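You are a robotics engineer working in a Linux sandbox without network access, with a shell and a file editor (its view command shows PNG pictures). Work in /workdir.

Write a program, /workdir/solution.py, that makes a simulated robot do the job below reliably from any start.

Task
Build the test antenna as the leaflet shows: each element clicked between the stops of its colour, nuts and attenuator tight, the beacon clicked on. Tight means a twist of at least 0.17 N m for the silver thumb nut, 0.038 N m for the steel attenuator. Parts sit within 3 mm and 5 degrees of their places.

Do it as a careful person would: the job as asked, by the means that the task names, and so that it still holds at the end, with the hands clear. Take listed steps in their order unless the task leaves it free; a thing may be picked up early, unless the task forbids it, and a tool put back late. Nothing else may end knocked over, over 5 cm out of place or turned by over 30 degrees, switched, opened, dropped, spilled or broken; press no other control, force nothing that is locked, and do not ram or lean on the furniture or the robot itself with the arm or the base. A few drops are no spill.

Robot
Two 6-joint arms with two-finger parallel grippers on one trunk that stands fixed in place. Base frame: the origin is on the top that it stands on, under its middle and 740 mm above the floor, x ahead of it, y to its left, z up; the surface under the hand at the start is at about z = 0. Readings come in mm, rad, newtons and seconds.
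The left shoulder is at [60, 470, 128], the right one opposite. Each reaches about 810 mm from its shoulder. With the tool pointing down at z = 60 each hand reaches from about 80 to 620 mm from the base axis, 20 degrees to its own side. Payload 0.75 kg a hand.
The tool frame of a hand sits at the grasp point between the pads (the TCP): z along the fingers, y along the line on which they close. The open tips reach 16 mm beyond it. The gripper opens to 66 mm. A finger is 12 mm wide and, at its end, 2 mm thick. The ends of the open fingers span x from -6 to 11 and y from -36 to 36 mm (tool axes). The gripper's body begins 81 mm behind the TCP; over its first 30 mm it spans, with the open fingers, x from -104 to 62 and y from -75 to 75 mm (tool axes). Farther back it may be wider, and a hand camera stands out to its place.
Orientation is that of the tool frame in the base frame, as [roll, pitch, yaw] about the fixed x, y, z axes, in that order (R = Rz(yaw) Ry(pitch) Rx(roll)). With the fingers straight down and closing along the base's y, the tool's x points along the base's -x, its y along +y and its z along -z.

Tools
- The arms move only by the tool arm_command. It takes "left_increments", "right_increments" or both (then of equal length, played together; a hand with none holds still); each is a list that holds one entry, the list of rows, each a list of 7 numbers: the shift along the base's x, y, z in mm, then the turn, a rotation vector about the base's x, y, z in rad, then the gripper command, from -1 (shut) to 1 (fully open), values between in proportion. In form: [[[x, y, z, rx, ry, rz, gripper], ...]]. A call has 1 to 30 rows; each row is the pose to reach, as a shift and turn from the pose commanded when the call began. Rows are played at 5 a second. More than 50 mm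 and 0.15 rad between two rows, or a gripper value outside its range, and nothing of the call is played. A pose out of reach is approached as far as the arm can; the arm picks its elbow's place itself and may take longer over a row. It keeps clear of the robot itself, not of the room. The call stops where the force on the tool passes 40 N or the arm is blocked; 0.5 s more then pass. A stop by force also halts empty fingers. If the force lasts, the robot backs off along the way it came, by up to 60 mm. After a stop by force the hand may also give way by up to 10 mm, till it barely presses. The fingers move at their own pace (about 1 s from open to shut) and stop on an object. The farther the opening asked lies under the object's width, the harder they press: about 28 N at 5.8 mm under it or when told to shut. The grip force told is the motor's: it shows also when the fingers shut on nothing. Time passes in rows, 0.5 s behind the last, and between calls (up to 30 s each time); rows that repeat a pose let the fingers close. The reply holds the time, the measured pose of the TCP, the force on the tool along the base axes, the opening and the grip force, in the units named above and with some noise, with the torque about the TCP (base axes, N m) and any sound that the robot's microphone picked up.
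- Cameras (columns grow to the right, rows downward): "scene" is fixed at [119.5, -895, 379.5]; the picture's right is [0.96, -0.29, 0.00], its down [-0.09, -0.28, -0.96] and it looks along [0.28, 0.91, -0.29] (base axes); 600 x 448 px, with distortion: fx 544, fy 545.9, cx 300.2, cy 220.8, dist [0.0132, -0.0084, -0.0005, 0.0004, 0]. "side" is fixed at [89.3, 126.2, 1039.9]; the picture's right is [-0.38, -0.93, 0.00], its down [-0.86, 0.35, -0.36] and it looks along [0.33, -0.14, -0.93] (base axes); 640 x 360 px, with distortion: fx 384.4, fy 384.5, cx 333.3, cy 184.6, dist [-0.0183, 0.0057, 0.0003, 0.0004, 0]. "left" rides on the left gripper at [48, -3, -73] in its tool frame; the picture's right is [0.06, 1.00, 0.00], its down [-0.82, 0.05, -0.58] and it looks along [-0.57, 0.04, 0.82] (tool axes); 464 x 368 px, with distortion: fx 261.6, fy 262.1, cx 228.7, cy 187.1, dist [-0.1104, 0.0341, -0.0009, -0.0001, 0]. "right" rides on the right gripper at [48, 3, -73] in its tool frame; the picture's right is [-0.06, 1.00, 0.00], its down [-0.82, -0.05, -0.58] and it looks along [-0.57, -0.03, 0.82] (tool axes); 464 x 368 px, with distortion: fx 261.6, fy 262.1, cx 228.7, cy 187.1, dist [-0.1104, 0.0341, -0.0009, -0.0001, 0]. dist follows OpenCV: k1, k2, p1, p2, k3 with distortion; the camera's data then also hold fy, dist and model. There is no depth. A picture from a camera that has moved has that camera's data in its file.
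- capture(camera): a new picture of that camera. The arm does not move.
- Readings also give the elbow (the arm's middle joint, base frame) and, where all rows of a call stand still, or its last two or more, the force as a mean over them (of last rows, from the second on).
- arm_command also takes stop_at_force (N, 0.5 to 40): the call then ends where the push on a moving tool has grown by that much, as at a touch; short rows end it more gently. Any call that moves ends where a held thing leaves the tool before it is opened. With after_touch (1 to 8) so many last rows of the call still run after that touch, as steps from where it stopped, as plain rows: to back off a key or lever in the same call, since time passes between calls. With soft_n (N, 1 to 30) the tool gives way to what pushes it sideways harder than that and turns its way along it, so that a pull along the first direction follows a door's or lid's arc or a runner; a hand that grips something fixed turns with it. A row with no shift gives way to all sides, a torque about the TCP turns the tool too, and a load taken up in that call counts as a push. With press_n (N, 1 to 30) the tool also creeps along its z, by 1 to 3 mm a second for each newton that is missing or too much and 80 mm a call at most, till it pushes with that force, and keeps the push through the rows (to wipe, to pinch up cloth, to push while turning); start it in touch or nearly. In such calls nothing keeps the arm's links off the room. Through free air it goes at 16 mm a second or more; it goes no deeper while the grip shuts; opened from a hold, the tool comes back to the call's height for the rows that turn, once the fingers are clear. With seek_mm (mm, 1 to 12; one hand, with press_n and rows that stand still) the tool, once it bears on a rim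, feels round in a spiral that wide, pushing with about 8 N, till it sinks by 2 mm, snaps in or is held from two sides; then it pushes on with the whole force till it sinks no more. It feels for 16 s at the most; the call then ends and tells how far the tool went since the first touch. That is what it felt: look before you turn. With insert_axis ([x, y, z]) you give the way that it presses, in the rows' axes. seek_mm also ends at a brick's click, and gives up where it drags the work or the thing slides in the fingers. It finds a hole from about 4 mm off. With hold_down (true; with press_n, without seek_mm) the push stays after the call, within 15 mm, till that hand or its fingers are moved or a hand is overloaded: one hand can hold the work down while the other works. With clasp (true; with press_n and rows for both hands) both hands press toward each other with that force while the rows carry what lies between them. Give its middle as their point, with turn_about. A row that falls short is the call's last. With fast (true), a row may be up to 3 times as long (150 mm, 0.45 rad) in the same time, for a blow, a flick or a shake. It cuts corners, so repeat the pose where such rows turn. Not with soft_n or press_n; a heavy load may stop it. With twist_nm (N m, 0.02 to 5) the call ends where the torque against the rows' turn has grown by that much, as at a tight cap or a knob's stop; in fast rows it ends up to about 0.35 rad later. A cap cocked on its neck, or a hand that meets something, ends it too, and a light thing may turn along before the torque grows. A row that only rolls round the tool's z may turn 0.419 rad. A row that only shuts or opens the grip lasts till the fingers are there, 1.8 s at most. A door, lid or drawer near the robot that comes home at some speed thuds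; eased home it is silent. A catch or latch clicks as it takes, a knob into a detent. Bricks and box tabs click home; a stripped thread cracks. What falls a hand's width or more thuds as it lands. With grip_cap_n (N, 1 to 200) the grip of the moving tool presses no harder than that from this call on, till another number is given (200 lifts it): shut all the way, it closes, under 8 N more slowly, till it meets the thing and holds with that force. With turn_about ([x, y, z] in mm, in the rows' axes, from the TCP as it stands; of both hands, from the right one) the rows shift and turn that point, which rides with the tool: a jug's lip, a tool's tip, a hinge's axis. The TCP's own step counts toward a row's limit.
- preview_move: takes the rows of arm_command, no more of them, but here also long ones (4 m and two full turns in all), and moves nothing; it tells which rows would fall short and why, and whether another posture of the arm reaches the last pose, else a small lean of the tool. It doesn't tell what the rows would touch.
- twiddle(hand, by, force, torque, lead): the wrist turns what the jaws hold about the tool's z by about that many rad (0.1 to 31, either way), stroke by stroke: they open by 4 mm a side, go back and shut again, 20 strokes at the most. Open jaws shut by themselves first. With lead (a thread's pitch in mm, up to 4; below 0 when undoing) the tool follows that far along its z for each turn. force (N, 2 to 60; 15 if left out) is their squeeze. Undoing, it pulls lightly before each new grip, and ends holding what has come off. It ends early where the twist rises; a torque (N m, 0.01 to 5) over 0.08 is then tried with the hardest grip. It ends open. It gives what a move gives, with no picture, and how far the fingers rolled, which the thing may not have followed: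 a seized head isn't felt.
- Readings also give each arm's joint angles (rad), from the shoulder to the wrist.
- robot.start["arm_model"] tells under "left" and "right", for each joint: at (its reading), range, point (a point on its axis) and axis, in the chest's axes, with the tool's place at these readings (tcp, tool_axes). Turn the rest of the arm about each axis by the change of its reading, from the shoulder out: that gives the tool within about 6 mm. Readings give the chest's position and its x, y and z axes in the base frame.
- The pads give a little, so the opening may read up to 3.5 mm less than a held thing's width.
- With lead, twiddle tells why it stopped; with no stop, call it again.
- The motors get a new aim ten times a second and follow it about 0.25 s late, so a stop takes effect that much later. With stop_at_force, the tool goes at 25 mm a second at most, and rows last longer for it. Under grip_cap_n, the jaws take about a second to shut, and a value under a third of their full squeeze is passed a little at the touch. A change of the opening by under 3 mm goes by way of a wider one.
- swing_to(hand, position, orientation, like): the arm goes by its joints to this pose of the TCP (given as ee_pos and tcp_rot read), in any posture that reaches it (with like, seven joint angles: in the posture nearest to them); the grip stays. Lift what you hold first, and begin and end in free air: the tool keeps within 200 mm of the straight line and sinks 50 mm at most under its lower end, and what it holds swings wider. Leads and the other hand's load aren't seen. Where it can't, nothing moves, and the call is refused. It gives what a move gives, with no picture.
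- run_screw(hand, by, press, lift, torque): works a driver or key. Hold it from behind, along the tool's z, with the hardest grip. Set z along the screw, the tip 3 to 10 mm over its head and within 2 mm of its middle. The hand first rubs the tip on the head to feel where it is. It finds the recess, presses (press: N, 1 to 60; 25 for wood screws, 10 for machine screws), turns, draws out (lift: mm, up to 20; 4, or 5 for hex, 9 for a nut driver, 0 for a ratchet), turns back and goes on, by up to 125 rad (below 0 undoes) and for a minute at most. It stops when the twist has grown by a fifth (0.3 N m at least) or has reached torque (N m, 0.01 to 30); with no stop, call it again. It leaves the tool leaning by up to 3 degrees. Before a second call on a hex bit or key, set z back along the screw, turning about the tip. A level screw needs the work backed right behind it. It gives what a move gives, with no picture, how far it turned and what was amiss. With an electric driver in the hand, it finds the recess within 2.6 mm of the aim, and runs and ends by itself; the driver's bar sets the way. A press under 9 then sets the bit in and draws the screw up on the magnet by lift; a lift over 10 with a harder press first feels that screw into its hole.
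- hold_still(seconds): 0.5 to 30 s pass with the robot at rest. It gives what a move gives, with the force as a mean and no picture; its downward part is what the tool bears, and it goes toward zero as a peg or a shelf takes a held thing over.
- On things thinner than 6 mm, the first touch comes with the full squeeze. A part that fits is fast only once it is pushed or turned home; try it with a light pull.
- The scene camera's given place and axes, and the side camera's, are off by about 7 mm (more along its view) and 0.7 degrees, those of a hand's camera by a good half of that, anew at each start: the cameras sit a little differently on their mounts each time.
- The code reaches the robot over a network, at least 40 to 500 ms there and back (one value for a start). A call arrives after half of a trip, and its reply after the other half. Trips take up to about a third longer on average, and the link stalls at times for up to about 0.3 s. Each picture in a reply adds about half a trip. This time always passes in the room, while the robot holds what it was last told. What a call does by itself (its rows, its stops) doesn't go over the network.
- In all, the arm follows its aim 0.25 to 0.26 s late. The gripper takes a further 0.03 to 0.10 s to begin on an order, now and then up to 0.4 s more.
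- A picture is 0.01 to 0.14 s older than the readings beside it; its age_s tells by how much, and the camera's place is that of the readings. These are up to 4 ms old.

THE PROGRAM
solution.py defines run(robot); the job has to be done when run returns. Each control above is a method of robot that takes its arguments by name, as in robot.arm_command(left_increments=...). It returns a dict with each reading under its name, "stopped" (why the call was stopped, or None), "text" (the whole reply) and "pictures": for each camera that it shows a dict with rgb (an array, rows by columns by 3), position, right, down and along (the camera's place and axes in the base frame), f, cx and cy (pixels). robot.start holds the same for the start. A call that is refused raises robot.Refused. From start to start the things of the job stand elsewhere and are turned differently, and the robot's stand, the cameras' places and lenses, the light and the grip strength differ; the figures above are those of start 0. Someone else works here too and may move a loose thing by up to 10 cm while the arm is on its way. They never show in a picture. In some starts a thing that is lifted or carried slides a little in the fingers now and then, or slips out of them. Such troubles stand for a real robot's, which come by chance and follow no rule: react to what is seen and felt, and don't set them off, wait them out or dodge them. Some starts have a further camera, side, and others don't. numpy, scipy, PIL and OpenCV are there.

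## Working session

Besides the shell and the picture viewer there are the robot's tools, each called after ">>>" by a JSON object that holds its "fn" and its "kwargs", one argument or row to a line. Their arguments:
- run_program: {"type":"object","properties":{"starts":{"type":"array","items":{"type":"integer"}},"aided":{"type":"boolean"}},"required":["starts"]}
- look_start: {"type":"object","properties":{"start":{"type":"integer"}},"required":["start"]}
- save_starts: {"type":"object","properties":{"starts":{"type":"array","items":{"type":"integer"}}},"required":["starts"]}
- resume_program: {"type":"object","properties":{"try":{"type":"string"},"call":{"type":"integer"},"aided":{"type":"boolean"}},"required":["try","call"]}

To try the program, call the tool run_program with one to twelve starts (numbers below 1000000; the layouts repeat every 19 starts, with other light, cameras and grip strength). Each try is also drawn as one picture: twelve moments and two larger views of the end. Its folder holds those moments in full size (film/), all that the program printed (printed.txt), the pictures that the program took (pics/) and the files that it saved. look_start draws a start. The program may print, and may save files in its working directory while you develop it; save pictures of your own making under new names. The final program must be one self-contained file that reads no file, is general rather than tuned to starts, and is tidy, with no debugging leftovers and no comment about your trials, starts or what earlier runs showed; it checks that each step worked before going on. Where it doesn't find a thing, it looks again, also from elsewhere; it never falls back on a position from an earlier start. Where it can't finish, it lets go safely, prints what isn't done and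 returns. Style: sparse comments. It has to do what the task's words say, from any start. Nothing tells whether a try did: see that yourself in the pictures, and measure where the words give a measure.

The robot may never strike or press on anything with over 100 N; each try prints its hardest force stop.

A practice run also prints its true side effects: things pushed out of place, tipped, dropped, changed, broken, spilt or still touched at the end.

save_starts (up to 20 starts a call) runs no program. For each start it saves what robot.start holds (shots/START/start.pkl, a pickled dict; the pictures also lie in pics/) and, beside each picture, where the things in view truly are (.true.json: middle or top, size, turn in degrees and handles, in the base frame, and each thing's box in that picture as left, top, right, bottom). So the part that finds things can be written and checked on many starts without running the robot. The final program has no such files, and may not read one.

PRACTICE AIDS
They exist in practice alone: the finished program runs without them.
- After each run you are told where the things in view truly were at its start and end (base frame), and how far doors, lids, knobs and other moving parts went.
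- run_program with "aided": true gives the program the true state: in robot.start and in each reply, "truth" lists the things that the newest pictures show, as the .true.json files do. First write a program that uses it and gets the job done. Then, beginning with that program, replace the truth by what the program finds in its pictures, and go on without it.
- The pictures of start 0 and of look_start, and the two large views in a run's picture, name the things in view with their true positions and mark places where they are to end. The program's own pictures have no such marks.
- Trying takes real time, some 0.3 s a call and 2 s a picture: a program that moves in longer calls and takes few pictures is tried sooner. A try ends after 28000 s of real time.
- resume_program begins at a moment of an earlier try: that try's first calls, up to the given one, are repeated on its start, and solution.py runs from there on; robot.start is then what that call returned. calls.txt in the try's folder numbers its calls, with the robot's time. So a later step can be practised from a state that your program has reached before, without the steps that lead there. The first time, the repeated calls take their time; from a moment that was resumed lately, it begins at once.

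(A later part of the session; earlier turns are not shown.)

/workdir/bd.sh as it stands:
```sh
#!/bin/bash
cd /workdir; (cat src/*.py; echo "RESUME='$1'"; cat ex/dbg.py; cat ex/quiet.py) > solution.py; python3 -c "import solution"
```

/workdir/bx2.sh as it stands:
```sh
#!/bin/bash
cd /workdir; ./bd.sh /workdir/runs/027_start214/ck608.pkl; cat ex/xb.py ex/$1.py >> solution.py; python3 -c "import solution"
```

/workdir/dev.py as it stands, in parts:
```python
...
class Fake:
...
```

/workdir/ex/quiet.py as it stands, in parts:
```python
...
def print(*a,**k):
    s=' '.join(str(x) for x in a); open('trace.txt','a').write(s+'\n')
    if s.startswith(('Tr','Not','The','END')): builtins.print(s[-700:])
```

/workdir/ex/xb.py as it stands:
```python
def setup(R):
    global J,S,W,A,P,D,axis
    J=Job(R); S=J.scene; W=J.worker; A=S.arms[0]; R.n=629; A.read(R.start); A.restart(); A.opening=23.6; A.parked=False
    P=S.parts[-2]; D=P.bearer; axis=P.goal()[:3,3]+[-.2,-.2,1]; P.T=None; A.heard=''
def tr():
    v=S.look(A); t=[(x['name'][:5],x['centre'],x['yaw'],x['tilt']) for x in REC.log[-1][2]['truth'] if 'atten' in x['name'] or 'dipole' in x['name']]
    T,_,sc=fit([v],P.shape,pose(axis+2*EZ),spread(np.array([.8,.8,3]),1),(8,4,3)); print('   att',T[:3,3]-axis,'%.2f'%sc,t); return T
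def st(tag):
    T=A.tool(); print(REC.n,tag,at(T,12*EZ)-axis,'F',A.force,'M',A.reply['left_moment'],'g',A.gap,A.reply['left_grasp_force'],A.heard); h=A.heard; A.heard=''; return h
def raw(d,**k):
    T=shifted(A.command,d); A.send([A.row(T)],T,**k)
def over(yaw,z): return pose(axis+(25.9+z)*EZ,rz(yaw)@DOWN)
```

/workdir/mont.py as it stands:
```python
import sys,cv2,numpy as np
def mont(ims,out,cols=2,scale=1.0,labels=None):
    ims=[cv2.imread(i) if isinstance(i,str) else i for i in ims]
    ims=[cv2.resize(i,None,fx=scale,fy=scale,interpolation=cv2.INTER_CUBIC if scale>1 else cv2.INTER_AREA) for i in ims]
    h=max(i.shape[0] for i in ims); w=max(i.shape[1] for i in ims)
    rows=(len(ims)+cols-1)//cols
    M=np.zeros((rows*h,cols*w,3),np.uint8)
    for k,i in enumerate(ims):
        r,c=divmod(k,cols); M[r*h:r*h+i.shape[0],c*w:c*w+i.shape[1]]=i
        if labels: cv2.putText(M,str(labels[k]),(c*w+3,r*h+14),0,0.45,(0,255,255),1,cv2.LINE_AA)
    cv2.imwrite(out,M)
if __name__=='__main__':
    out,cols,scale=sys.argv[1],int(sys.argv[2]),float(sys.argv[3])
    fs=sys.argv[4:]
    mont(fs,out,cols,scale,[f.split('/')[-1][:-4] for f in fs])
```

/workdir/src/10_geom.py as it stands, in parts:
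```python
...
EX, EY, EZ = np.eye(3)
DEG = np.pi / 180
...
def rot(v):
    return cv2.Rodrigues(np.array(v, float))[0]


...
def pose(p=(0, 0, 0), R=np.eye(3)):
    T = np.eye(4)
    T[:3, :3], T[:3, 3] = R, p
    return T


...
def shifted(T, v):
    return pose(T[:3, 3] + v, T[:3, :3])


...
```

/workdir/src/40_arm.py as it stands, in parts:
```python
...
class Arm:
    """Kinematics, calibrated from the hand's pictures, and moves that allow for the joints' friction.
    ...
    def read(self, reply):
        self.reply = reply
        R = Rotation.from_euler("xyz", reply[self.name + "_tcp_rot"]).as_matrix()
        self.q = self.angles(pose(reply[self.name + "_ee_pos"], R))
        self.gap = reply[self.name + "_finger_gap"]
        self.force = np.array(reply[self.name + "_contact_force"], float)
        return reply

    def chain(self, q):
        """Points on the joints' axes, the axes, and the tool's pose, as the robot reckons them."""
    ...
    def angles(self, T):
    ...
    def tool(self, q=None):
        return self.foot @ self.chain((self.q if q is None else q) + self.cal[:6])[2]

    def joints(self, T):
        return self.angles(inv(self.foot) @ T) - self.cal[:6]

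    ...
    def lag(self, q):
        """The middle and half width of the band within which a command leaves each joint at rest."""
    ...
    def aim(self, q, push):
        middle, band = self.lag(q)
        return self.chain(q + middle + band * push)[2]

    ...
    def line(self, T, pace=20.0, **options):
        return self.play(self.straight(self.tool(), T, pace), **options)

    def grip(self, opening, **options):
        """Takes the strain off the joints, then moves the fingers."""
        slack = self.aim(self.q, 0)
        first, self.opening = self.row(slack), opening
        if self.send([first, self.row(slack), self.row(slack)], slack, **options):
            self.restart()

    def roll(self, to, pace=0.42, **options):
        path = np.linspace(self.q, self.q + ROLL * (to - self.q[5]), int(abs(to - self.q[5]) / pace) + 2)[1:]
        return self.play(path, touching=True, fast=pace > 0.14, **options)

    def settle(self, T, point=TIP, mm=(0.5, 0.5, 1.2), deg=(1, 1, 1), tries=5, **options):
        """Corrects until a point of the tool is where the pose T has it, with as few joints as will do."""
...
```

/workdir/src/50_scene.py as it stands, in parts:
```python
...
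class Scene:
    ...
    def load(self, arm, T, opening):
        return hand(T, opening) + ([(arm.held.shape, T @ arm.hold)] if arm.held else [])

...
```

```bash
cd /workdir && cut -c1-120 runs/029_start214/trace.txt
```

```text
629 start [ 0.3  1.3 17.2] F [-0.8  2.3 -0.6] M [-0.07, -0.02, 0.02] g 23.5 0.0 
630 open [ 0.4  1.5 17.2] F [ 1.5 -1.7  0.8] M [0.0, 0.05, -0.01] g 34.4 0.0 
636 dir [-1.  0.  0.] [-8.   0.2 16. ] F [  8.1 -10.9   2.2] M [0.14, 0.13, 0.01] g 34.4 0.0 
637 push [-8.1  0.3 16.1] F [ 8.5 -9.6  1.9] M [0.09, 0.18, -0.03] g 34.4 0.0 
638 push [-8.2  0.4 16.2] F [ 8.6 -9.3  2.4] M [0.09, 0.12, 0.01] g 34.4 0.0 
639 push [-9.1 -0.2 16. ] F [ 7.  -9.2  1.4] M [0.05, 0.11, -0.01] g 34.4 0.1 
640 push [-9.3 -0.  16.2] F [ 7.8 -9.4  1. ] M [0.11, 0.09, -0.06] g 34.4 0.1 
641 push [-10.2  -0.   17. ] F [  9.1 -11.1   1.5] M [0.09, 0.15, -0.02] g 34.4 0.0 
642 push [-10.6   0.6  16.8] F [  8.8 -10.5   2. ] M [0.11, 0.11, 0.01] g 34.5 0.1 
643 push [-10.6   0.6  16.8] F [ 8.6 -9.4  1.5] M [0.1, 0.16, -0.02] g 34.5 0.2 
644 push [-10.7   0.7  16.9] F [ 8.2 -9.1  0.5] M [0.1, 0.16, -0.01] g 34.5 0.4 
645 push [-10.8   0.7  17. ] F [  9.  -12.1   2.8] M [0.12, 0.15, 0.01] g 34.4 0.4 
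646 push [-10.9   0.8  17. ] F [ 10.3 -10.3   1.6] M [0.15, 0.11, 0.02] g 34.4 0.6 
647 push [-10.9   0.9  17.1] F [ 9.8 -9.1  0.9] M [0.09, 0.14, -0.03] g 34.9 1.0 
648 push [-11.    0.8  17.1] F [ 11.1 -11.6   1.6] M [0.11, 0.09, -0.04] g 35.0 1.0 
649 push [-11.3   0.8  17.1] F [ 12.1 -11.7   1.3] M [0.08, 0.1, -0.08] g 35.0 1.0 
650 push [-11.4   1.2  17.1] F [ 11.9 -11.3   0.9] M [0.11, 0.13, 0.01] g 34.8 2.1 
651 push [-11.3   1.6  17.1] F [ 11.9 -12.    0.6] M [0.09, 0.12, 0.0] g 34.8 2.0 
652 push [-11.4   2.   17.1] F [ 13.  -11.6   0.5] M [0.09, 0.1, 0.0] g 35.1 2.4 
653 push [-11.4   2.1  17.3] F [ 12.6 -10.9   0.2] M [0.03, 0.11, -0.02] g 35.1 2.1 
654 push [-11.4   2.2  17.3] F [ 13.4 -10.6   1. ] M [0.11, 0.15, 0.01] g 35.1 1.9 
655 push [-11.6   2.3  17.4] F [12.2 -9.8  0.2] M [0.06, 0.13, -0.02] g 35.1 1.9 
656 push [-12.4   2.6  17.1] F [ 12.6 -10.8   1.4] M [0.11, 0.1, 0.0] g 35.2 2.7 
657 push [-12.6   2.7  17.2] F [ 12.7 -10.5   0.7] M [0.09, 0.08, -0.01] g 35.2 2.2 
658 push [-12.9   2.7  17.2] F [ 12.2 -10.    0.6] M [0.13, 0.09, -0.03] g 34.8 1.8 
   att [-1.4  0.5  4.6] 0.87 [('white', [365.0, 93.0, 105.0], 90.0, 0)]
663 shut [-1.   0.6 16.9] F [ 1.5 -0.4 -0.2] M [0.13, 0.05, 0.03] g 12.3 32.9 
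664 edge [-1.   0.7 16.9] F [ 5.9 -5.2  4.8] M [0.03, -0.04, 0.0] g 12.3 32.7 
665 down [-1.   0.7 16.9] F [ 1.1 -1.7 -0.2] M [0.04, -0.12, 0.0] g 12.3 32.6 
666 down [-1.   0.7 16.9] F [ 2.7 -3.9  2.1] M [0.13, -0.02, 0.05] g 12.3 32.9 
667 down [-1.   0.7 16.9] F [ 2.6 -3.1  3.4] M [0.12, 0.0, 0.0] g 12.3 32.5 
668 down [-1.   0.7 16.9] F [ 3.8 -4.4  5.1] M [0.2, 0.05, 0.01] g 12.3 33.3 
669 down [-1.   0.7 16.8] F [ 5.6 -5.4  8.6] M [0.28, 0.06, -0.01] g 12.3 33.0 
670 down [-1.   0.7 16.8] F [ 3.9 -5.7  7.3] M [0.25, 0.08, -0.02] g 12.3 33.3 
671 down [-0.9  0.7 16.8] F [ 4.2 -6.3 10.2] M [0.32, 0.11, 0.01] g 12.2 33.4 
672 down [-0.9  0.7 16.7] F [ 4.9 -7.5 12.6] M [0.34, 0.13, -0.01] g 12.2 33.4 
673 down [-0.9  0.7 16.7] F [ 5.8 -6.5 12.8] M [0.28, 0.14, -0.01] g 12.2 33.5 
674 down [-0.9  0.6 16.7] F [ 4.9 -6.8 13.7] M [0.31, 0.15, 0.02] g 12.2 33.3 
675 down [-0.8  0.6 16.7] F [ 5.7 -6.5 14.5] M [0.33, 0.14, -0.04] g 12.2 32.8 
676 down [-0.9  0.6 16.7] F [ 5.4 -6.  14.4] M [0.29, 0.11, 0.02] g 12.2 32.8 
677 down [-0.8  0.6 16.7] F [ 5.3 -6.  14.5] M [0.33, 0.19, -0.03] g 12.2 33.0 
678 down [-0.9  0.6 16.6] F [ 5.  -6.1 14.7] M [0.29, 0.18, 0.0] g 12.2 33.4 
   att [-1.   0.2  4. ] 0.84 [('white', [365.0, 93.0, 105.0], 90.0, 0)]
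686 dir [0. 1. 0.] [-0.8  6.5 16.9] F [  8.3 -11.3   1.4] M [0.11, 0.11, 0.06] g 34.3 0.1 
687 push [ 0.3  7.2 16.9] F [ 7.6 -9.6  1.6] M [0.1, 0.07, 0.03] g 34.3 0.1 
688 push [ 0.3  7.3 17. ] F [ 7. -9.  1.] M [0.07, 0.03, 0.03] g 34.3 0.0 
689 push [ 0.4  8.4 17.6] F [  8.1 -11.4   2.3] M [0.17, 0.11, 0.02] g 34.3 0.1 
690 push [ 0.3  8.5 17.6] F [  8.5 -10.1   2.6] M [0.16, 0.11, 0.01] g 34.3 0.0 
691 push [ 0.3  8.7 17.7] F [ 6.9 -9.9  1.8] M [0.11, 0.11, 0.03] g 34.3 0.1 
692 push [ 0.3  9.6 17.2] F [  8.9 -11.4   2.5] M [0.14, 0.16, 0.04] g 34.3 0.0 
693 push [ 0.3  9.7 17.2] F [  8.  -11.4   1.3] M [0.14, 0.14, 0.04] g 34.3 0.1 
694 push [ 0.6 10.4 17. ] F [  8.7 -11.5   1.2] M [0.11, 0.14, -0.02] g 34.3 0.0 
695 push [ 0.6 10.6 17.1] F [  7.8 -10.4   1.9] M [0.15, 0.08, 0.02] g 34.3 0.1 
696 push [ 0.3 11.5 17.4] F [  9.1 -11.6   1.6] M [0.14, 0.05, 0.01] g 34.5 1.3 
697 push [ 0.2 11.6 17.5] F [  9.1 -10.9   1.5] M [0.14, 0.09, 0.01] g 34.5 0.8 
698 push [ 0.2 11.6 17.5] F [  8.6 -13.    1.8] M [0.17, 0.1, 0.01] g 34.5 0.8 
699 push [ 0.1 11.7 17.5] F [  8.7 -12.8   2. ] M [0.16, 0.09, 0.04] g 34.9 1.3 
700 push [-0.  11.8 17.5] F [  7.6 -13.8   1.9] M [0.15, 0.09, 0.03] g 35.0 1.8 
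701 push [-0.1 11.9 17.6] F [  8.6 -12.9   0. ] M [0.12, 0.01, 0.07] g 35.0 1.4 
702 push [-0.1 11.9 17.6] F [  9.4 -14.6   1.3] M [0.21, 0.04, 0.04] g 35.0 2.0 
703 push [-0.5 12.  17.6] F [  9.6 -15.8   1.9] M [0.17, 0.03, 0.06] g 35.3 3.0 
   HEARD 704 pop
704 push [ 1.3 14.5 17.6] F [  7.9 -10.5   0. ] M [-0.16, -0.06, 0.01] g 34.4 0.7 pop
   att [-0.9  0.7  4.9] 0.80 [('white', [365.0, 93.0, 107.0], 91.0, 0)]
710 shut [-0.3  0.4 16.9] F [-2.2  2.1  0.4] M [-0.07, -0.15, -0.01] g 12.4 33.1 
711 edge [-0.2  0.4 17. ] F [ 4.4 -5.2  2.8] M [0.1, 0.13, -0.02] g 12.4 32.9 
712 down [-0.2  0.5 16.8] F [ 3.  -4.9  2.8] M [0.14, 0.15, 0.02] g 12.4 33.3 
713 down [-0.2  0.4 16.4] F [ 4.8 -6.4  5.6] M [0.13, 0.19, -0.01] g 12.4 33.2 
714 down [-0.3  0.3 15.7] F [ 5.3 -6.8  6.4] M [0.11, 0.14, 0.0] g 12.4 32.7 
715 down [-0.3  0.3 15.7] F [ 5.2 -6.3  6.9] M [0.11, 0.2, -0.03] g 12.4 33.2 
716 down [-0.3  0.3 15.7] F [ 2.5 -3.9  6. ] M [0.14, 0.23, 0.03] g 12.4 33.4 
717 down [-0.3  0.2 15.7] F [ 4.9 -5.9  8.6] M [0.23, 0.23, 0.0] g 12.4 33.1 
718 down [-0.1  0.2 15.6] F [ 3.3 -6.   8.3] M [0.17, 0.22, 0.01] g 12.4 32.8 
719 down [-0.1  0.1 15.6] F [ 4.  -6.  10.4] M [0.23, 0.21, -0.01] g 12.4 33.2 
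720 down [ 0.1  0.1 15.6] F [ 4.2 -5.9 10.5] M [0.26, 0.27, 0.02] g 12.4 32.9 
721 down [-0.   0.  15.5] F [ 6.1 -6.4 12.5] M [0.22, 0.26, 0.02] g 12.4 32.8 
722 down [-0.   0.  15.5] F [ 4.8 -6.1 12.5] M [0.22, 0.27, -0.05] g 12.4 32.6 
723 down [-0.   0.1 15.5] F [ 4.1 -4.8 11.6] M [0.18, 0.23, -0.03] g 12.4 33.3 
724 down [-0.   0.1 15.5] F [ 3.  -5.2 11.8] M [0.23, 0.25, -0.02] g 12.4 32.7 
725 down [ 0.   0.  15.5] F [ 4.9 -6.4 13.5] M [0.21, 0.26, -0.06] g 12.4 33.3 
726 edge [ 0.   0.1 15.7] F [-1.9  1.3  0.2] M [-0.14, 0.03, 0.0] g 12.4 33.3 
727 up [ 0.   0.1 15.9] F [ 0.8 -0.5 -0.1] M [-0.07, 0.06, -0.02] g 12.4 33.3 
728 up [ 0.   0.1 16. ] F [ 0.8 -1.7  0.1] M [-0.01, 0.03, 0.0] g 12.4 32.6 
729 up [-0.1  0.1 16.2] F [ 0.4  0.7 -0.7] M [-0.13, -0.03, 0.0] g 12.4 32.9 
730 up [ 0.   0.6 16.6] F [-3.9  3.2 -1.6] M [-0.17, -0.07, 0.02] g 12.4 33.0 
731 up [-0.1  0.8 17. ] F [-2.3  3.  -3.2] M [-0.16, -0.11, 0.0] g 12.4 32.8 
732 up [ 0.1  0.8 17.5] F [-2.8  3.2 -3. ] M [-0.15, -0.05, -0.05] g 12.4 33.5 
733 up [ 0.   0.8 17.9] F [-1.   0.8 -2.4] M [-0.17, -0.04, -0.01] g 12.4 33.1 
734 up [-0.2  1.  19. ] F [-3.8  4.  -2.7] M [-0.19, -0.08, 0.02] g 12.4 33.0 
735 up [ 0.3  0.5 20.8] F [-4.4  4.8 -4.9] M [-0.14, -0.07, 0.0] g 12.3 33.2 
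736 up [ 0.3  0.4 21.3] F [-4.5  4.2 -4.8] M [-0.15, -0.08, 0.0] g 12.3 33.4 
737 up [ 0.1  0.3 21.6] F [-1.7  1.6 -3.1] M [-0.19, -0.07, -0.02] g 12.3 33.1 
738 up [ 0.1  0.3 21.9] F [-1.3  1.7 -3.5] M [-0.17, -0.1, 0.01] g 12.3 32.6 
739 up [-0.   0.6 22.1] F [-1.9  1.9 -4.3] M [-0.14, -0.09, 0.01] g 12.3 33.2 
740 up [-0.1  0.7 22.4] F [-2.2  2.8 -3.7] M [-0.21, -0.07, 0.02] g 12.3 33.1 
   att [0.2 0.1 4.3] 0.37 [('white', [365.0, 93.0, 116.0], 90.0, 1)]
   att [-0.9  0.8  4.6] 0.84 [('white', [365.0, 93.0, 107.0], 90.0, 0)]
END real 234 calls 744 t1256 cpu 2
```

```bash
cd /workdir && for s in 214 226; do awk '/carry white True/,/carry red/' runs/027_start$s/trace.txt | grep -v "sight\|hold\|aim" | cut -c1-110; done
```

```text
339 t633 carry white True left p0 c0.4/0.7 o18 [497. 270.  18.] [366. 102. 103.]
  350 grip 0.9,0.1,2.1 F 7,-3,0 M-0.01 q1.73 g 20.6 
  357 over 0.1,-0.1,12.8 F -7,9,-3 M-0.02 q-2.29 g 20.6 
  358 lower 4 -0.1,0.7,4.3 F 8,-10,0 M-0.01 q-2.29 g 20.6 
  359 lower 0 0.0,0.2,0.2 F 1,-1,8 M-0.02 q-2.29 g 20.6 snap
  360 lower -2 0.0,0.3,0.1 F -5,7,3 M-0.01 q-2.29 g 20.6 snap
  363 confirm 0.87 -0.4,0.4,1.4 r 0.3,-0.5,-0.1
363 t675 carry black False right p0 c0.5/0.4 o18 [ 177. -278.   23.] [145. -74.  23.]
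  372 grip -0.2,-0.0,-0.5 F -0,-3,1 M0.04 q0.91 g 13.3 
  377 down -0.4,-0.6,-0.4 F -1,0,6 M0.03 q-0.79 g 13.2 
380 t708 carry black True left p0 c0.4/2.2 o18 [144. -75.  19.] [366. 138. 103.]
  388 grip 0.3,0.4,0.4 F -0,3,-0 M-0.00 q2.00 g 12.8 snap
  394 over -0.1,0.1,14.4 F 8,-9,0 M0.04 q0.78 g 12.8 snap
  395 lower 4 0.1,0.0,5.1 F -1,-1,4 M0.02 q0.77 g 12.8 
  396 lower 0 0.0,-0.2,1.1 F 0,-2,7 M0.02 q0.77 g 12.8 
  397 lower -2 -0.3,0.1,0.4 F -2,2,11 M0.04 q0.77 g 12.8 snap
  398 lower -2 -0.3,0.1,0.4 F -2,3,12 M-0.03 q0.77 g 12.8 snap
  401 confirm 0.85 -0.8,0.7,-0.4 r 0.4,-0.2,-0.2
401 t742 carry brown True right p24 c1.5/4.0 o18 [ 389. -341.   29.] [366.  64. 105.]
  409 grip -0.4,-0.1,0.1 F -1,-1,0 M-0.03 q-1.24 g 12.7 
  418 over -0.3,0.6,13.5 F -3,-10,0 M-0.01 q-1.99 g 12.7 
  419 lower 4 -0.4,-0.3,4.4 F 7,18,1 M-0.01 q-1.96 g 12.7 
  420 lower 0 -0.2,0.1,0.6 F 6,10,-4 M-0.05 q-1.95 g 12.6 snap
  421 lower -2 -0.1,0.0,0.6 F -2,-2,5 M-0.00 q-1.95 g 12.6 snap
  424 confirm 0.82 0.1,0.0,-0.2 r -0.0,0.5,1.3
424 t776 carry red True left p12 c1.1/2.0 o18 [190. 348.  19.] [366.  30. 104.]
390 t666 carry white True left p12 c0.9/1.2 o18 [549. 321.  19.] [366. 102. 104.]
Trouble: the white element is no longer where it was
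  402 found white 0.80 [598. 308.  -0.] T0
402 t691 carry white True left p12 c0.9/1.2 o18 [598. 307.  19.] [366. 102. 104.]
  411 grip -0.7,0.5,-1.6 F 14,-6,4 M0.00 q2.63 g 21.2 
  419 over 0.5,-0.4,13.7 F -8,16,-4 M-0.01 q-2.21 g 21.2 
  420 lower 4 -0.1,0.7,2.7 F 9,-18,3 M0.00 q-2.20 g 21.2 
  421 lower 0 0.0,0.0,0.6 F 11,-17,5 M0.03 q-2.19 g 21.2 snap
  422 lower -2 0.1,-0.1,0.7 F -8,14,-1 M-0.03 q-2.19 g 21.2 snap
  425 confirm 0.88 -0.8,0.2,1.5 r 0.3,-0.9,-0.2
425 t734 carry black True right p12 c0.8/2.8 o18 [ 463. -287.   27.] [366. 138. 104.]
  436 grip 0.2,0.3,-1.1 F 2,1,3 M-0.02 q-1.33 g 13.1 
  445 over 0.6,-0.1,12.9 F -8,-17,-5 M0.02 q-2.08 g 13.1 
  446 lower 4 -0.6,-1.0,4.7 F 10,18,3 M-0.07 q-2.06 g 13.1 
  447 lower 0 -0.1,0.1,-0.4 F 8,16,12 M-0.00 q-2.06 g 13.1 snap
  448 lower -2 -0.1,0.1,-0.3 F 2,3,5 M-0.05 q-2.06 g 13.1 snap
  451 confirm 0.81 0.0,0.7,1.1 r -1.4,0.8,-0.3
451 t773 carry brown True right p12 c1.0/2.0 o18 [ 436. -178.   28.] [366.  64. 104.]
  458 grip 0.2,0.2,0.8 F -1,0,0 M-0.03 q1.29 g 13.4 snap
  464 over 0.6,-0.2,14.9 F -3,-4,1 M0.01 q-2.14 g 13.3 snap
  465 lower 4 -0.2,-0.4,3.0 F -1,-4,0 M0.02 q-2.13 g 13.3 
  466 lower 0 0.1,-0.3,0.3 F 7,11,2 M-0.07 q-2.12 g 13.4 snap
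  467 lower -2 0.1,-0.3,-0.0 F 6,10,1 M-0.06 q-2.12 g 13.3 snap
  470 confirm 0.81 -0.7,0.2,-0.4 r 0.1,-0.1,1.0
470 t809 carry red True right p12 c1.0/2.0 o18 [473.  74.  27.] [366.  30. 104.]
```

```bash
cd /workdir && cat > tq.py <<'E'
from dev import *
run=sys.argv[1]; name=sys.argv[2]; a,b=int(sys.argv[3]),int(sys.argv[4])
L=pickle.load(open(f'runs/{run}/log.pkl','rb'))
st=pickle.load(open('shots/5/start.pkl','rb')); A=Arm(Fake(st),name)
def meas(r): return pose(r[name+'_ee_pos'],Rotation.from_euler('xyz',r[name+'_tcp_rot']).as_matrix())
C1=A.aim(A.q,0); C2=A.chain(A.q)[2]; off=A.lag(A.q)[0]
for i,(n,k,r) in enumerate(L,1):
    if n!='arm_command' or name+'_increments' not in k: continue
    row=np.array(k[name+'_increments'][0][-1]); A.read(r)
    if r['stopped']:
        C1=A.aim(A.q,0); C2=meas(r); off=A.lag(A.q)[0]
    else:
        C1,C2=[pose(C[:3,3]+row[:3],rot(row[3:6])@C[:3,:3]) for C in (C1,C2)]
    mid=A.lag(A.q)[0]
    if a<=i<=b: print(i,'S' if r['stopped'] else ' ','q5 %5.2f'%A.q[5],'H1',(A.angles(C1)-A.q-mid)/DEG,'H2',(A.angles(C2)+off-A.q-mid)/DEG,'F',A.force.round(),'g',A.gap)
E
python3 tq.py 027_start214 left 624 680
```

```text
624   q5  2.69 H1 [ 0.2   1.41 -1.38 -0.06  1.17 -1.18] H2 [-0.32 -1.01  2.4   1.34 -2.93 -1.9 ] F [-2.  3. -0.] g 12.3
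625   q5  2.69 H1 [ 0.19  1.49 -1.54 -0.21  1.36 -1.17] H2 [-0.33 -0.94  2.23  1.19 -2.73 -1.88] F [-8. 10. -4.] g 12.3
626   q5  2.69 H1 [ 0.02 -0.6  -0.59 -0.18  0.79 -1.43] H2 [-0.52 -2.96  3.06  1.26 -3.24 -2.23] F [  8. -11.   4.] g 12.3
627 S q5  1.53 H1 [ 0. -0. -0. -0. -0.  0.] H2 [0. 0. 0. 0. 0. 0.] F [-0. -0.  1.] g 12.3
629   q5  1.53 H1 [-0.01  0.01 -0.01  0.12  0.01 -0.02] H2 [-0.01  0.01 -0.01  0.12  0.01 -0.02] F [-1.  1. -1.] g 23.3
630   q5  2.79 H1 [ 0.03 -0.02 -0.51 -0.28  0.68  0.72] H2 [-0.71 -1.    1.14  1.56 -1.27 -0.32] F [ 5. -7.  3.] g 23.3
631   q5  2.80 H1 [ 0.01  0.01 -0.94 -0.25  0.74  0.01] H2 [-0.73 -0.99  0.74  1.59 -1.22 -1.02] F [-4.  6. -5.] g 23.3
632   q5  2.80 H1 [ 0.01 -0.   -0.55 -0.18  0.15 -0.02] H2 [-0.74 -1.03  1.15  1.67 -1.82 -1.06] F [-6.  6. -4.] g 23.3
633   q5  2.80 H1 [ 0.16 -0.05  0.06 -0.38  0.45  0.03] H2 [-0.58 -1.03  1.69  1.45 -1.5  -1.01] F [ 5. -6.  2.] g 23.3
634   q5  2.80 H1 [ 0.09  0.17 -0.32 -0.35  0.37 -0.06] H2 [-0.66 -0.81  1.31  1.49 -1.57 -1.11] F [-1.  1. -0.] g 13.2
635   q5  0.00 H1 [-0.19  0.28 -0.5   0.62  0.56 -0.73] H2 [ 0.6  -1.05  1.67 -1.33 -2.07  0.35] F [ 3. -4.  7.] g 13.1
636   q5 -2.80 H1 [ 0.14  0.4  -0.95 -0.29  1.04 -0.14] H2 [-0.58 -1.49  2.21  1.53 -2.75 -1.22] F [1. 0. 0.] g 13.2
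637   q5 -2.81 H1 [ 0.11  0.27 -0.55 -0.38  0.93  0.27] H2 [-0.62 -1.61  2.58  1.45 -2.85 -0.83] F [ 3. -6.  2.] g 23.3
638   q5 -2.81 H1 [-0.02 -1.01 -1.31 -0.34  1.03  0.02] H2 [-0.76 -3.31  2.47  1.49 -2.97 -0.95] F [-0. -0. -5.] g 23.3
639   q5 -2.70 H1 [ 0.52 -0.93 -0.46 -0.75  0.75  0.37] H2 [-0.24 -3.39  3.37  1.03 -3.4  -0.38] F [  7. -10.   5.] g 66.0
641   q5 -2.11 H1 [-0.03 -0.98 -0.2  -0.33  0.53  0.56] H2 [-0.54 -3.7   4.06  0.78 -4.53 -0.18] F [ 8. -9.  4.] g 66.0
643   q5  0.66 H1 [-0.13  1.19 -1.12  0.7   0.69 -0.22] H2 [ 0.53  0.37  0.2  -0.87 -0.45  0.74] F [-6.  8. -4.] g 31.6
644   q5  2.66 H1 [ 0.33  0.99  0.16 -0.4   0.2   0.49] H2 [-0.4   0.2   1.51  1.33 -1.43 -0.46] F [ 1. -2.  4.] g 31.6
646   q5  2.68 H1 [ 0.28  1.04 -0.84 -0.32  0.55  0.27] H2 [-0.42  0.15  0.63  1.41 -1.13 -0.6 ] F [-8. 10. -3.] g 31.6
647   q5  2.68 H1 [ 0.19 -0.1   0.36 -0.29 -0.08  0.28] H2 [-0.52 -0.97  1.8   1.45 -1.75 -0.62] F [ 5. -5.  3.] g 31.6
648   q5  2.68 H1 [ 0.22 -0.15  0.31 -0.29  0.07  0.25] H2 [-0.49 -0.99  1.71  1.45 -1.59 -0.67] F [ 5. -5.  3.] g 31.6
649   q5  2.68 H1 [ 0.08 -0.28 -0.16 -0.25  0.3  -0.  ] H2 [-0.63 -1.15  1.28  1.49 -1.36 -0.92] F [ 1. -1.  0.] g 12.2
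650   q5  2.68 H1 [ 0.01  0.17  0.22 -0.1   0.25  0.06] H2 [-0.7  -0.65  1.59  1.64 -1.39 -0.88] F [ 3. -3.  5.] g 12.2
651   q5  0.04 H1 [-0.25 -1.04 -0.18  0.57  0.5  -0.73] H2 [ 0.55 -2.38  2.02 -1.41 -2.07  0.44] F [  8. -10.   3.] g 12.2
652   q5 -1.80 H1 [-0.07  1.98 -1.98 -0.04  1.72 -0.18] H2 [-0.21 -0.72  2.49  0.32 -3.75 -0.41] F [-7. 10.  0.] g 12.2
653   q5 -1.80 H1 [ 0.03  0.06 -0.8  -0.19  1.    0.19] H2 [-0.11 -2.66  3.68  0.17 -4.47 -0.04] F [ 4. -4.  1.] g 23.4
654   q5  1.12 H1 [-0.14 -0.24 -0.17  0.38  0.18  0.54] H2 [ 0.17 -0.36 -0.   -0.39 -0.03  0.97] F [ 3. -4.  1.] g 23.4
655   q5  2.79 H1 [ 0.12 -0.17 -0.35 -0.41  0.43  0.76] H2 [-0.63 -1.14  1.27  1.45 -1.52 -0.32] F [ 1. -1. -0.] g 23.4
656   q5  2.80 H1 [ 0.37 -0.16 -0.69 -0.71  0.42  0.05] H2 [-0.38 -1.16  0.95  1.15 -1.53 -0.99] F [-4.  5. -4.] g 23.4
657   q5  2.80 H1 [ 0.26 -0.16 -0.73 -0.6   0.42  0.25] H2 [-0.49 -1.16  0.92  1.26 -1.54 -0.78] F [-3.  5. -3.] g 23.4
658   q5  2.80 H1 [ 0.19 -0.17 -0.63 -0.73  0.37  0.04] H2 [-0.56 -1.18  1.01  1.13 -1.58 -0.98] F [-1.  2. -2.] g 23.4
659   q5  2.80 H1 [-0.13 -0.13 -0.65 -0.56  0.42  0.01] H2 [-0.87 -1.13  0.99  1.29 -1.53 -1.01] F [-0.  0. -1.] g 23.4
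660   q5  2.80 H1 [ 0.12 -0.17 -0.29 -0.4   0.4  -0.08] H2 [-0.63 -1.15  1.34  1.46 -1.54 -1.11] F [ 4. -6.  3.] g 13.4
661   q5  0.01 H1 [-0.24  0.05 -0.7   0.36  0.8  -0.85] H2 [ 0.57 -1.29  1.52 -1.61 -1.85  0.33] F [-1.  1.  0.] g 13.4
662   q5 -2.79 H1 [ 0.09  0.02 -0.6  -0.46  0.6  -0.44] H2 [-0.64 -1.88  2.52  1.37 -3.17 -1.46] F [-0.  0. -0.] g 13.4
663   q5 -2.80 H1 [ 0.17 -0.02 -0.52 -0.58  0.6   0.46] H2 [-0.56 -1.92  2.61  1.24 -3.19 -0.56] F [ 1. -4.  1.] g 23.3
664   q5 -0.01 H1 [-0.18  0.07 -0.73  0.53  0.68  0.14] H2 [ 0.62 -1.27  1.48 -1.44 -1.97  1.32] F [-1.  1. -0.] g 23.3
665   q5  2.79 H1 [ 0.15 -0.28 -0.11 -0.45  0.35  0.71] H2 [-0.6  -1.27  1.5   1.41 -1.58 -0.32] F [ 4. -5.  2.] g 23.3
666   q5  2.80 H1 [ 0.15 -0.24  0.06 -0.45  0.57  0.08] H2 [-0.6  -1.19  1.64  1.4  -1.35 -0.95] F [ 3. -4.  1.] g 23.3
667   q5  2.80 H1 [ 0.16 -0.2  -0.01 -0.45  0.69  0.09] H2 [-0.59 -1.16  1.57  1.4  -1.23 -0.93] F [ 5. -6.  2.] g 23.3
668   q5  2.80 H1 [ 0.14 -0.26  0.06 -0.41  0.49  0.07] H2 [-0.61 -1.21  1.64  1.44 -1.43 -0.95] F [ 4. -5.  2.] g 23.3
669   q5  2.80 H1 [ 0.01 -0.2  -0.04 -0.33  0.52  0.08] H2 [-0.74 -1.16  1.54  1.53 -1.41 -0.97] F [ 3. -4.  1.] g 23.3
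670   q5  2.80 H1 [ 0.15 -0.19 -0.28 -0.46  0.27 -0.04] H2 [-0.6  -1.16  1.31  1.4  -1.65 -1.09] F [ 0. -0. -0.] g 12.9
671   q5  0.00 H1 [-0.12  0.1  -0.74  0.33  0.81 -0.74] H2 [ 0.68 -1.23  1.44 -1.64 -1.83  0.44] F [-4.  4.  0.] g 13.3
672   q5 -2.79 H1 [ 0.11 -0.01 -0.51 -0.4   0.6  -0.72] H2 [-0.63 -1.88  2.59  1.43 -3.17 -1.77] F [ 2. -2.  1.] g 13.5
673   q5 -2.80 H1 [ 0.22 -0.03 -0.53 -0.51  0.59  0.55] H2 [-0.51 -1.93  2.6   1.31 -3.21 -0.49] F [ 1. -2. -0.] g 23.2
674   q5 -0.01 H1 [-0.16  0.11 -0.78  0.43  0.71  0.36] H2 [ 0.64 -1.21  1.41 -1.55 -1.92  1.54] F [ 1. -3. -0.] g 23.2
675   q5  2.79 H1 [ 0.15 -0.11 -0.34 -0.39  0.34  0.86] H2 [-0.6  -1.08  1.26  1.47 -1.59 -0.19] F [ 0. -1. -0.] g 23.2
676   q5  2.80 H1 [ 0.12  0.93 -0.33 -0.17  0.24  0.16] H2 [-0.62  0.02  1.19  1.68 -1.66 -0.89] F [-6.  6. -2.] g 23.2
677   q5  2.80 H1 [ 0.14  1.02 -0.28 -0.19  0.21  0.19] H2 [-0.6   0.11  1.23  1.66 -1.69 -0.87] F [-3.  4.  0.] g 23.2
678   q5  2.80 H1 [ 0.23 -0.18 -0.3  -0.58  0.44  0.07] H2 [-0.52 -1.15  1.29  1.28 -1.48 -0.98] F [ 1. -3.  0.] g 13.3
679 S q5  0.92 H1 [ 0.  0. -0.  0. -0. -0.] H2 [ 0.  0. -0. -0. -0.  0.] F [ 1. -2.  2.] g 0.1
```

```bash
cd /workdir && cat > ex/x3.py <<'E'
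def _run(R):
    setup(R); A.grip(34)
    T=over(0,3); A.roll(A.joints(T)[5]); d=T[:3,1]
    for k in (-5,5,-5,3): A.line(shifted(T,k*d),pace=3)
    for rep in range(2):
        A.line(shifted(T,10*d),pace=3)
        for k in range(10):
            raw(1.5*d)
            if 'pop' in st('push'): break
        A.line(T,pace=3); X=tr(); G=shifted(T,(X[:3,3]-axis)*[1,1,0]); A.settle(G,12*EZ); A.grip(0,grip_cap_n=200); st('shut'); G=A.tool()
        def press(n):
            for z in range(2,2*n+1,2):
                A.line(shifted(G,-z*EZ),pace=2,touching=True)
                if 'snap' in st('down%d'%z): return True
        if rep==0 and press(6): pass
        else:
            for up in (3,6,9,13):
                A.line(shifted(G,up*EZ),pace=3,touching=True); st('up%d'%up)
                if press(3): break
        A.grip(34); tr()
    X=tr(); G=shifted(T,(X[:3,3]-axis)*[1,1,0]); A.settle(G,12*EZ); A.grip(0,grip_cap_n=200); st('shut')
    A.line(shifted(A.tool(),.2*EZ),touching=True); st('edge')
    for k in range(16):
        raw(1.*EZ)
        if 'pop' in st('up'): break
E
./bx2.sh x3
```

```text
(no output)
```

>>> {"fn": "resume_program", "kwargs": {
  "try": "027_start214",
  "call": 629,
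  "aided": true
}}

```text
start 214: the program ran to its end; ended at 1261 s after 101 calls; force stops 0; side effects: yg attenuator is still touched; picture: runs/030_start214/film.png
truly, at the start (base frame, mm): aluminium boom middle [273.0, -10.0, 24.0], turned -90.0 degrees; black post middle [626.0, 288.0, 23.0], turned -82.0 degrees; cream bush middle [472.0, 168.0, 14.0], turned -106.0 degrees; black post middle [466.0, -300.0, 31.0], turned 178.0 degrees; cream bush middle [150.0, -213.0, 6.0], turned 148.0 degrees; silver thumb nut middle [312.0, 144.0, 15.0], turned -1.0 degrees; silver thumb nut middle [305.0, -256.0, 15.0], turned 76.0 degrees; black reflector middle [177.0, -287.0, 16.0], turned -173.0 degrees; white dipole middle [499.0, 260.0, 20.0], turned -13.0 degrees; brown director middle [389.0, -351.0, 24.0], turned 36.0 degrees; red director middle [190.0, 338.0, 16.0], turned -171.0 degrees; orange director middle [496.0, -124.0, 16.0], turned -168.0 degrees; yellow director middle [185.0, 208.0, 16.0], turned -39.0 degrees; green director middle [166.0, -154.0, 16.0], turned 165.0 degrees; blue director middle [240.0, 293.0, 24.0], turned -106.0 degrees; purple director middle [182.0, 126.0, 16.0], turned 167.0 degrees
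truly, at the end (base frame, mm): aluminium boom middle [365.0, -10.0, 89.0], turned -90.0 degrees; black post middle [366.0, 166.0, 45.0], turned 8.0 degrees; cream bush middle [366.0, 166.0, 74.0], turned -169.0 degrees; black post middle [366.0, -186.0, 45.0], turned 55.0 degrees; cream bush middle [366.0, -186.0, 74.0], turned -138.0 degrees; silver thumb nut middle [365.0, 166.0, 102.0], turned 71.0 degrees; silver thumb nut middle [366.0, -186.0, 102.0], turned 180.0 degrees; black reflector middle [365.0, 128.0, 102.0], turned -91.0 degrees; white dipole middle [365.0, 93.0, 119.0], turned 90.0 degrees; brown director middle [365.0, 54.0, 102.0], turned 91.0 degrees; red director middle [365.0, 20.0, 102.0], turned 91.0 degrees; orange director middle [365.0, -14.0, 102.0], turned -89.0 degrees; yellow director middle [365.0, -48.0, 102.0], turned -90.0 degrees; green director middle [365.0, -82.0, 102.0], turned -90.0 degrees; blue director middle [365.0, -116.0, 102.0], turned 89.0 degrees; purple director middle [365.0, -150.0, 102.0], turned 88.0 degrees
END real 241 calls 730 t1261 cpu 2
```

```bash
cd /workdir && cut -c1-120 runs/030_start214/trace.txt
```

```text
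637 push [-0.1 11.1 17.3] F [  8.6 -10.5   2.2] M [0.11, 0.16, 0.0] g 34.4 0.3 
638 push [-0.1 11.3 17.2] F [  8.5 -10.9   1.2] M [0.16, 0.1, 0.0] g 34.6 0.6 
639 push [-1.  11.8 17.2] F [  9.1 -14.1   1.8] M [0.12, 0.09, 0.0] g 35.2 1.2 
640 push [-1.5 12.  17.1] F [  9.3 -15.1   1.7] M [0.11, 0.04, 0.01] g 35.1 2.4 
   HEARD 641 pop
641 push [ 0.7 16.4 17.6] F [  8.2 -10.5   0.4] M [-0.03, 0.03, 0.01] g 34.3 0.8 pop
   att [-0.9  0.7  5.4] 0.81 [('white', [365.0, 93.0, 107.0], 91.0, 0)]
649 shut [-0.8 -0.4 16.4] F [ 3.3 -4.3  2.1] M [0.14, 0.0, -0.01] g 12.6 33.0 
650 down2 [-0.6 -0.4 15.1] F [ 0.8 -1.3  5.6] M [0.06, 0.04, 0.0] g 12.6 33.0 
651 down4 [-0.5 -0.3 14.8] F [ 3.3 -3.2 14.1] M [0.29, 0.16, -0.01] g 12.6 33.0 
652 down6 [-0.4 -0.2 14.7] F [ 5.4 -4.6 17.1] M [0.29, 0.19, -0.02] g 12.6 32.9 
653 down8 [-0.2 -0.1 14.6] F [ 5.  -3.2 19.2] M [0.29, 0.3, -0.02] g 12.6 33.0 
654 down10 [-0.  -0.1 14.6] F [ 3.9 -3.4 21. ] M [0.39, 0.2, -0.03] g 12.6 32.8 
655 down12 [-0.  -0.  14.6] F [-2.2  4.4 13.8] M [0.13, 0.15, -0.01] g 12.6 32.7 
656 up3 [-0.6 -0.3 19. ] F [-6.4  9.9 -4. ] M [-0.18, -0.13, -0.01] g 12.5 33.7 
657 down2 [-0.3 -0.5 15. ] F [ 3.2 -4.2 10.9] M [0.24, 0.09, 0.01] g 12.6 33.6 
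658 down4 [-0.2 -0.6 14.8] F [ 5.1 -3.9 15.7] M [0.28, 0.14, -0.01] g 12.6 33.6 
659 down6 [-0.  -0.5 14.8] F [ 1.7 -1.6 15.4] M [0.18, 0.14, 0.02] g 12.6 32.9 
660 up6 [-0.4 -0.2 23.9] F [-3.7  5.2 -4.7] M [-0.13, -0.16, -0.03] g 12.5 33.7 
661 down2 [-0.4 -0.4 15.2] F [ 2.5 -1.4  5.6] M [0.15, 0.14, -0.02] g 12.5 33.2 
662 down4 [-0.3 -0.3 14.8] F [-0.4  2.2 10.7] M [-0.08, -0.04, 0.0] g 12.6 33.6 
663 down6 [-0.3 -0.3 14.8] F [ 2.  -1.3 11.4] M [0.14, 0.19, -0.02] g 12.5 33.3 
664 up9 [-1.1 -0.1 26.1] F [-6.2  8.3 -4.3] M [-0.12, -0.16, -0.02] g 12.5 33.5 
665 down2 [-0.3 -0.5 15.9] F [ 1.9 -0.5  7.1] M [0.19, 0.15, 0.01] g 12.6 33.2 
666 down4 [-0.2 -0.3 14.9] F [ 4.8 -5.9 14. ] M [0.32, 0.19, 0.0] g 12.6 33.1 
667 down6 [-0.1 -0.1 14.7] F [-0.9  1.7 10.7] M [0.06, -0.11, 0.01] g 12.6 32.7 
668 up13 [-0.7 -1.1 29. ] F [-6.4 11.4 -3.3] M [-0.15, -0.1, 0.0] g 12.5 32.6 
669 down2 [-0.4 -0.6 15.1] F [ 2.9 -3.3 10.7] M [0.17, 0.13, 0.01] g 12.6 33.1 
670 down4 [-0.4 -0.4 15.2] F [ 7.3 -8.8  7.3] M [0.16, 0.09, 0.02] g 12.5 33.3 
671 down6 [-0.4 -0.3 14.8] F [ 2.7 -1.6 14.3] M [0.13, -0.03, 0.03] g 12.5 33.1 
   att [-1.   0.1  4.4] 0.83 [('white', [365.0, 92.0, 105.0], 90.0, 0)]
675 push [-0.2 10.4 17.4] F [  8.9 -10.9   1.2] M [0.13, 0.03, -0.02] g 34.3 0.1 
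676 push [-0.9 12.6 18.2] F [  8.1 -10.9   2.9] M [0.15, 0.07, 0.03] g 34.5 0.0 
677 push [-0.3 14.  17.9] F [  8.  -10.3   1.2] M [0.14, 0.09, 0.03] g 34.5 0.3 
678 push [-1.  14.6 18.3] F [  8.2 -10.7   2.1] M [0.17, 0.09, -0.01] g 34.5 0.4 
679 push [-1.  16.2 18.3] F [  7.8 -12.2   2.2] M [0.16, 0.07, 0.03] g 34.5 0.1 
680 push [-0.7 17.8 18.2] F [  7.8 -10.7   1.7] M [0.16, 0.07, 0.03] g 34.5 0.3 
681 push [-0.3 19.7 17.9] F [  8.7 -10.    2.5] M [0.17, 0.07, 0.01] g 34.5 0.0 
682 push [-0.4 21.3 18.3] F [  8.3 -10.6   3. ] M [0.19, 0.07, 0.01] g 34.5 0.1 
683 push [ 0.1 22.8 18.1] F [  8.3 -10.4   1.7] M [0.14, 0.09, 0.04] g 34.2 0.1 
684 push [-0.5 23.9 18.5] F [ 8.1 -9.3  2.4] M [0.18, 0.1, 0.03] g 34.2 0.1 
   att [0.1 0.3 3.5] 0.29 [('white', [365.0, 89.0, 107.0], 90.0, 12)]
692 shut [-0.4  0.8 17. ] F [ 3.9 -4.2  0.3] M [0.15, 0.06, 0.01] g 12.6 33.4 
693 up3 [-0.1  0.4 19.9] F [-1.5  2.  -5. ] M [-0.12, -0.15, -0.03] g 12.6 33.3 
694 down2 [-0.3  0.4 15.1] F [ 5.6 -7.1  5.8] M [0.11, 0.17, 0.01] g 12.6 32.8 
695 down4 [-0.3  0.4 14.1] F [ 5.4 -7.3 12.7] M [0.14, 0.2, -0.01] g 12.6 33.1 
696 down6 [-0.1  0.3 13.9] F [ 3.5 -4.2 13.6] M [0.16, 0.15, 0.03] g 12.6 32.8 
697 up6 [-0.8  0.6 21.6] F [-6.4  8.3 -3.3] M [-0.11, -0.15, 0.0] g 12.6 32.9 
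698 down2 [-0.7  0.5 15.4] F [ 1.7 -2.   4.4] M [0.14, 0.12, -0.02] g 12.6 33.3 
699 down4 [-0.4  0.6 14.1] F [ 6.  -8.5  9.3] M [0.11, 0.17, 0.03] g 12.6 33.3 
700 down6 [-0.3  0.4 13.9] F [ 0.8 -1.9 12. ] M [0.18, 0.18, 0.0] g 12.6 33.1 
701 up9 [-0.1  0.6 24.8] F [-2.4  2.5 -5. ] M [-0.13, -0.13, 0.0] g 12.6 32.9 
702 down2 [-0.4  0.4 15.7] F [ 1.9 -2.1  4.1] M [0.09, 0.08, 0.0] g 12.6 33.4 
703 down4 [-0.5  0.5 14.2] F [ 6.8 -8.3  6.3] M [0.03, 0.12, -0.01] g 12.6 33.1 
704 down6 [-0.5  0.5 13.9] F [ 1.2 -2.4 10.4] M [0.2, 0.18, -0.01] g 12.6 33.1 
705 up13 [-0.1  0.3 31.2] F [-4.5  5.2 -5.2] M [-0.1, -0.18, 0.03] g 12.6 32.8 
706 down2 [-0.6  0.4 15.4] F [ 1.5 -2.2  5.4] M [0.13, 0.09, -0.01] g 12.6 32.8 
707 down4 [-0.7  0.7 14.1] F [ 2.3 -2.4  7.9] M [0.11, 0.09, 0.0] g 12.6 33.1 
708 down6 [-0.5  0.4 13.9] F [ 2.8 -3.6 14. ] M [0.19, 0.2, -0.02] g 12.6 33.4 
   att [-0.6  0.6  3.3] 0.82 [('white', [365.0, 92.0, 105.0], 90.0, 0)]
   att [-0.6  0.6  3.3] 0.82 [('white', [365.0, 92.0, 105.0], 90.0, 0)]
713 shut [-0.7  0.7 18. ] F [-1.5  1.3  0.7] M [-0.1, -0.15, 0.0] g 12.2 33.5 
714 edge [-1.3  1.1 18.1] F [-2.6  3.6 -2.4] M [-0.22, -0.15, -0.01] g 12.2 33.2 
715 up [-1.2  1.1 19.6] F [-4.9  6.  -2.1] M [-0.15, -0.14, -0.01] g 12.2 33.5 
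716 up [-1.2  1.1 20.3] F [-4.3  5.  -4.4] M [-0.13, -0.12, 0.02] g 12.2 32.4 
717 up [-1.2  1.1 20.6] F [-1.5  1.8 -2.4] M [-0.15, -0.15, 0.0] g 12.2 32.7 
718 up [-1.2  1.2 21.3] F [-2.9  5.  -5.1] M [-0.2, -0.16, 0.0] g 12.2 32.5 
719 up [-0.8  0.9 23.7] F [-4.4  5.2 -4.8] M [-0.18, -0.12, 0.0] g 12.2 33.0 
720 up [-0.9  1.1 24. ] F [-3.1  3.3 -4. ] M [-0.13, -0.12, 0.04] g 12.2 33.1 
721 up [-1.1  1.3 24.6] F [-4.4  5.9 -4.1] M [-0.15, -0.12, -0.01] g 12.2 32.5 
722 up [-1.1  1.4 25.6] F [-4.1  5.6 -5.2] M [-0.14, -0.15, 0.0] g 12.2 33.0 
723 up [-0.9  1.1 27.9] F [-5.2  6.  -5.5] M [-0.12, -0.14, -0.03] g 12.2 32.9 
724 up [-0.8  1.  28.4] F [-4.5  5.6 -4.2] M [-0.14, -0.13, 0.02] g 12.2 33.0 
725 up [-1.1  1.1 29.7] F [-4.   3.9 -5.1] M [-0.12, -0.17, 0.02] g 12.2 33.0 
726 up [-1.  1. 30.] F [-4.6  4.9 -4.2] M [-0.12, -0.11, 0.0] g 12.2 32.8 
727 up [-1.2  1.3 30.4] F [ 0.7 -0.2 -2.4] M [0.12, 0.1, 0.04] g 12.2 33.0 
728 up [-0.9  0.9 30.6] F [ 0.3 -2.1 -0.2] M [0.12, 0.11, 0.0] g 12.2 33.4 
729 up [-0.8  0.8 30.8] F [-1.2  1.7 -3.1] M [-0.06, -0.05, 0.0] g 12.2 33.2 
730 up [-1.   1.  31.5] F [-3.2  4.8 -5.3] M [-0.12, -0.15, 0.0] g 12.2 33.1 
END real 241 calls 730 t1261 cpu 2
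```

```bash
cd /workdir && cat > ex/x4.py <<'E'
def _run(R):
    setup(R); A.grip(34)
    T=over(0,3); A.roll(A.joints(T)[5]); d=T[:3,1]
    for k in (-5,5,-5,3): A.line(shifted(T,k*d),pace=3)
    def pop():
        A.line(T,pace=5); A.line(shifted(T,10*d),pace=3)
        for k in range(6):
            raw(1.5*d)
            if 'pop' in st('push'): break
        A.line(T,pace=3); X=tr(); return shifted(T,(X[:3,3]-axis)*[1,1,0])
    def press(G,n):
        for z in range(0,2*n+1,2):
            A.line(shifted(G,-z*EZ),pace=2,touching=True)
            if 'snap' in st('down%d'%z): return True
    def far(G):
        A.line(shifted(G,45*EZ),pace=6); st('far'); A.line(shifted(G,14*EZ),pace=6); A.settle(shifted(G,12*EZ)); return press(G,4)
    def hold(G):
        A.line(G,pace=5); A.settle(G,12*EZ); A.grip(0,grip_cap_n=200); st('shut'); return A.tool()
    G=pop(); H=hold(shifted(G,-26*EZ)); ok=press(H,5) or far(H); A.grip(34); A.line(T,pace=5); tr()
    if not ok: return
    G=pop(); H=hold(G); ok=far(H); A.grip(34); tr()
    H=hold(shifted(G,-26*EZ)); ok=ok or press(H,5) or far(H)
    A.line(shifted(A.tool(),.2*EZ),touching=True); st('edge')
    for k in range(16):
        raw(1.*EZ)
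        if 'pop' in st('up'): break
    press(H,4)
E
./bx2.sh x4
```

```text
(no output)
```

>>> {"fn": "resume_program", "kwargs": {
  "try": "027_start214",
  "call": 629,
  "aided": true
}}

```text
start 214: the program ran to its end; ended at 1223 s after 67 calls; force stops 0; side effects: yg dipole is still touched; picture: runs/031_start214/film.png
truly, at the start (base frame, mm): aluminium boom middle [273.0, -10.0, 24.0], turned -90.0 degrees; black post middle [626.0, 288.0, 23.0], turned -82.0 degrees; cream bush middle [472.0, 168.0, 14.0], turned -106.0 degrees; black post middle [466.0, -300.0, 31.0], turned 178.0 degrees; cream bush middle [150.0, -213.0, 6.0], turned 148.0 degrees; silver thumb nut middle [312.0, 144.0, 15.0], turned -1.0 degrees; silver thumb nut middle [305.0, -256.0, 15.0], turned 76.0 degrees; black reflector middle [177.0, -287.0, 16.0], turned -173.0 degrees; white dipole middle [499.0, 260.0, 20.0], turned -13.0 degrees; brown director middle [389.0, -351.0, 24.0], turned 36.0 degrees; red director middle [190.0, 338.0, 16.0], turned -171.0 degrees; orange director middle [496.0, -124.0, 16.0], turned -168.0 degrees; yellow director middle [185.0, 208.0, 16.0], turned -39.0 degrees; green director middle [166.0, -154.0, 16.0], turned 165.0 degrees; blue director middle [240.0, 293.0, 24.0], turned -106.0 degrees; purple director middle [182.0, 126.0, 16.0], turned 167.0 degrees
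truly, at the end (base frame, mm): aluminium boom middle [365.0, -9.0, 89.0], turned -90.0 degrees; black post middle [366.0, 166.0, 45.0], turned 8.0 degrees; cream bush middle [366.0, 166.0, 74.0], turned -169.0 degrees; black post middle [366.0, -185.0, 45.0], turned 55.0 degrees; cream bush middle [366.0, -186.0, 74.0], turned -138.0 degrees; silver thumb nut middle [366.0, 166.0, 102.0], turned 71.0 degrees; silver thumb nut middle [366.0, -186.0, 102.0], turned 180.0 degrees; black reflector middle [365.0, 129.0, 102.0], turned -91.0 degrees; white dipole middle [365.0, 93.0, 105.0], turned 90.0 degrees; brown director middle [365.0, 55.0, 102.0], turned 91.0 degrees; red director middle [365.0, 21.0, 102.0], turned 91.0 degrees; orange director middle [365.0, -13.0, 102.0], turned -89.0 degrees; yellow director middle [365.0, -47.0, 102.0], turned -90.0 degrees; green director middle [365.0, -81.0, 102.0], turned -90.0 degrees; blue director middle [365.0, -115.0, 102.0], turned 89.0 degrees; purple director middle [365.0, -149.0, 102.0], turned 88.0 degrees
END real 138 calls 696 t1222 cpu 2
```

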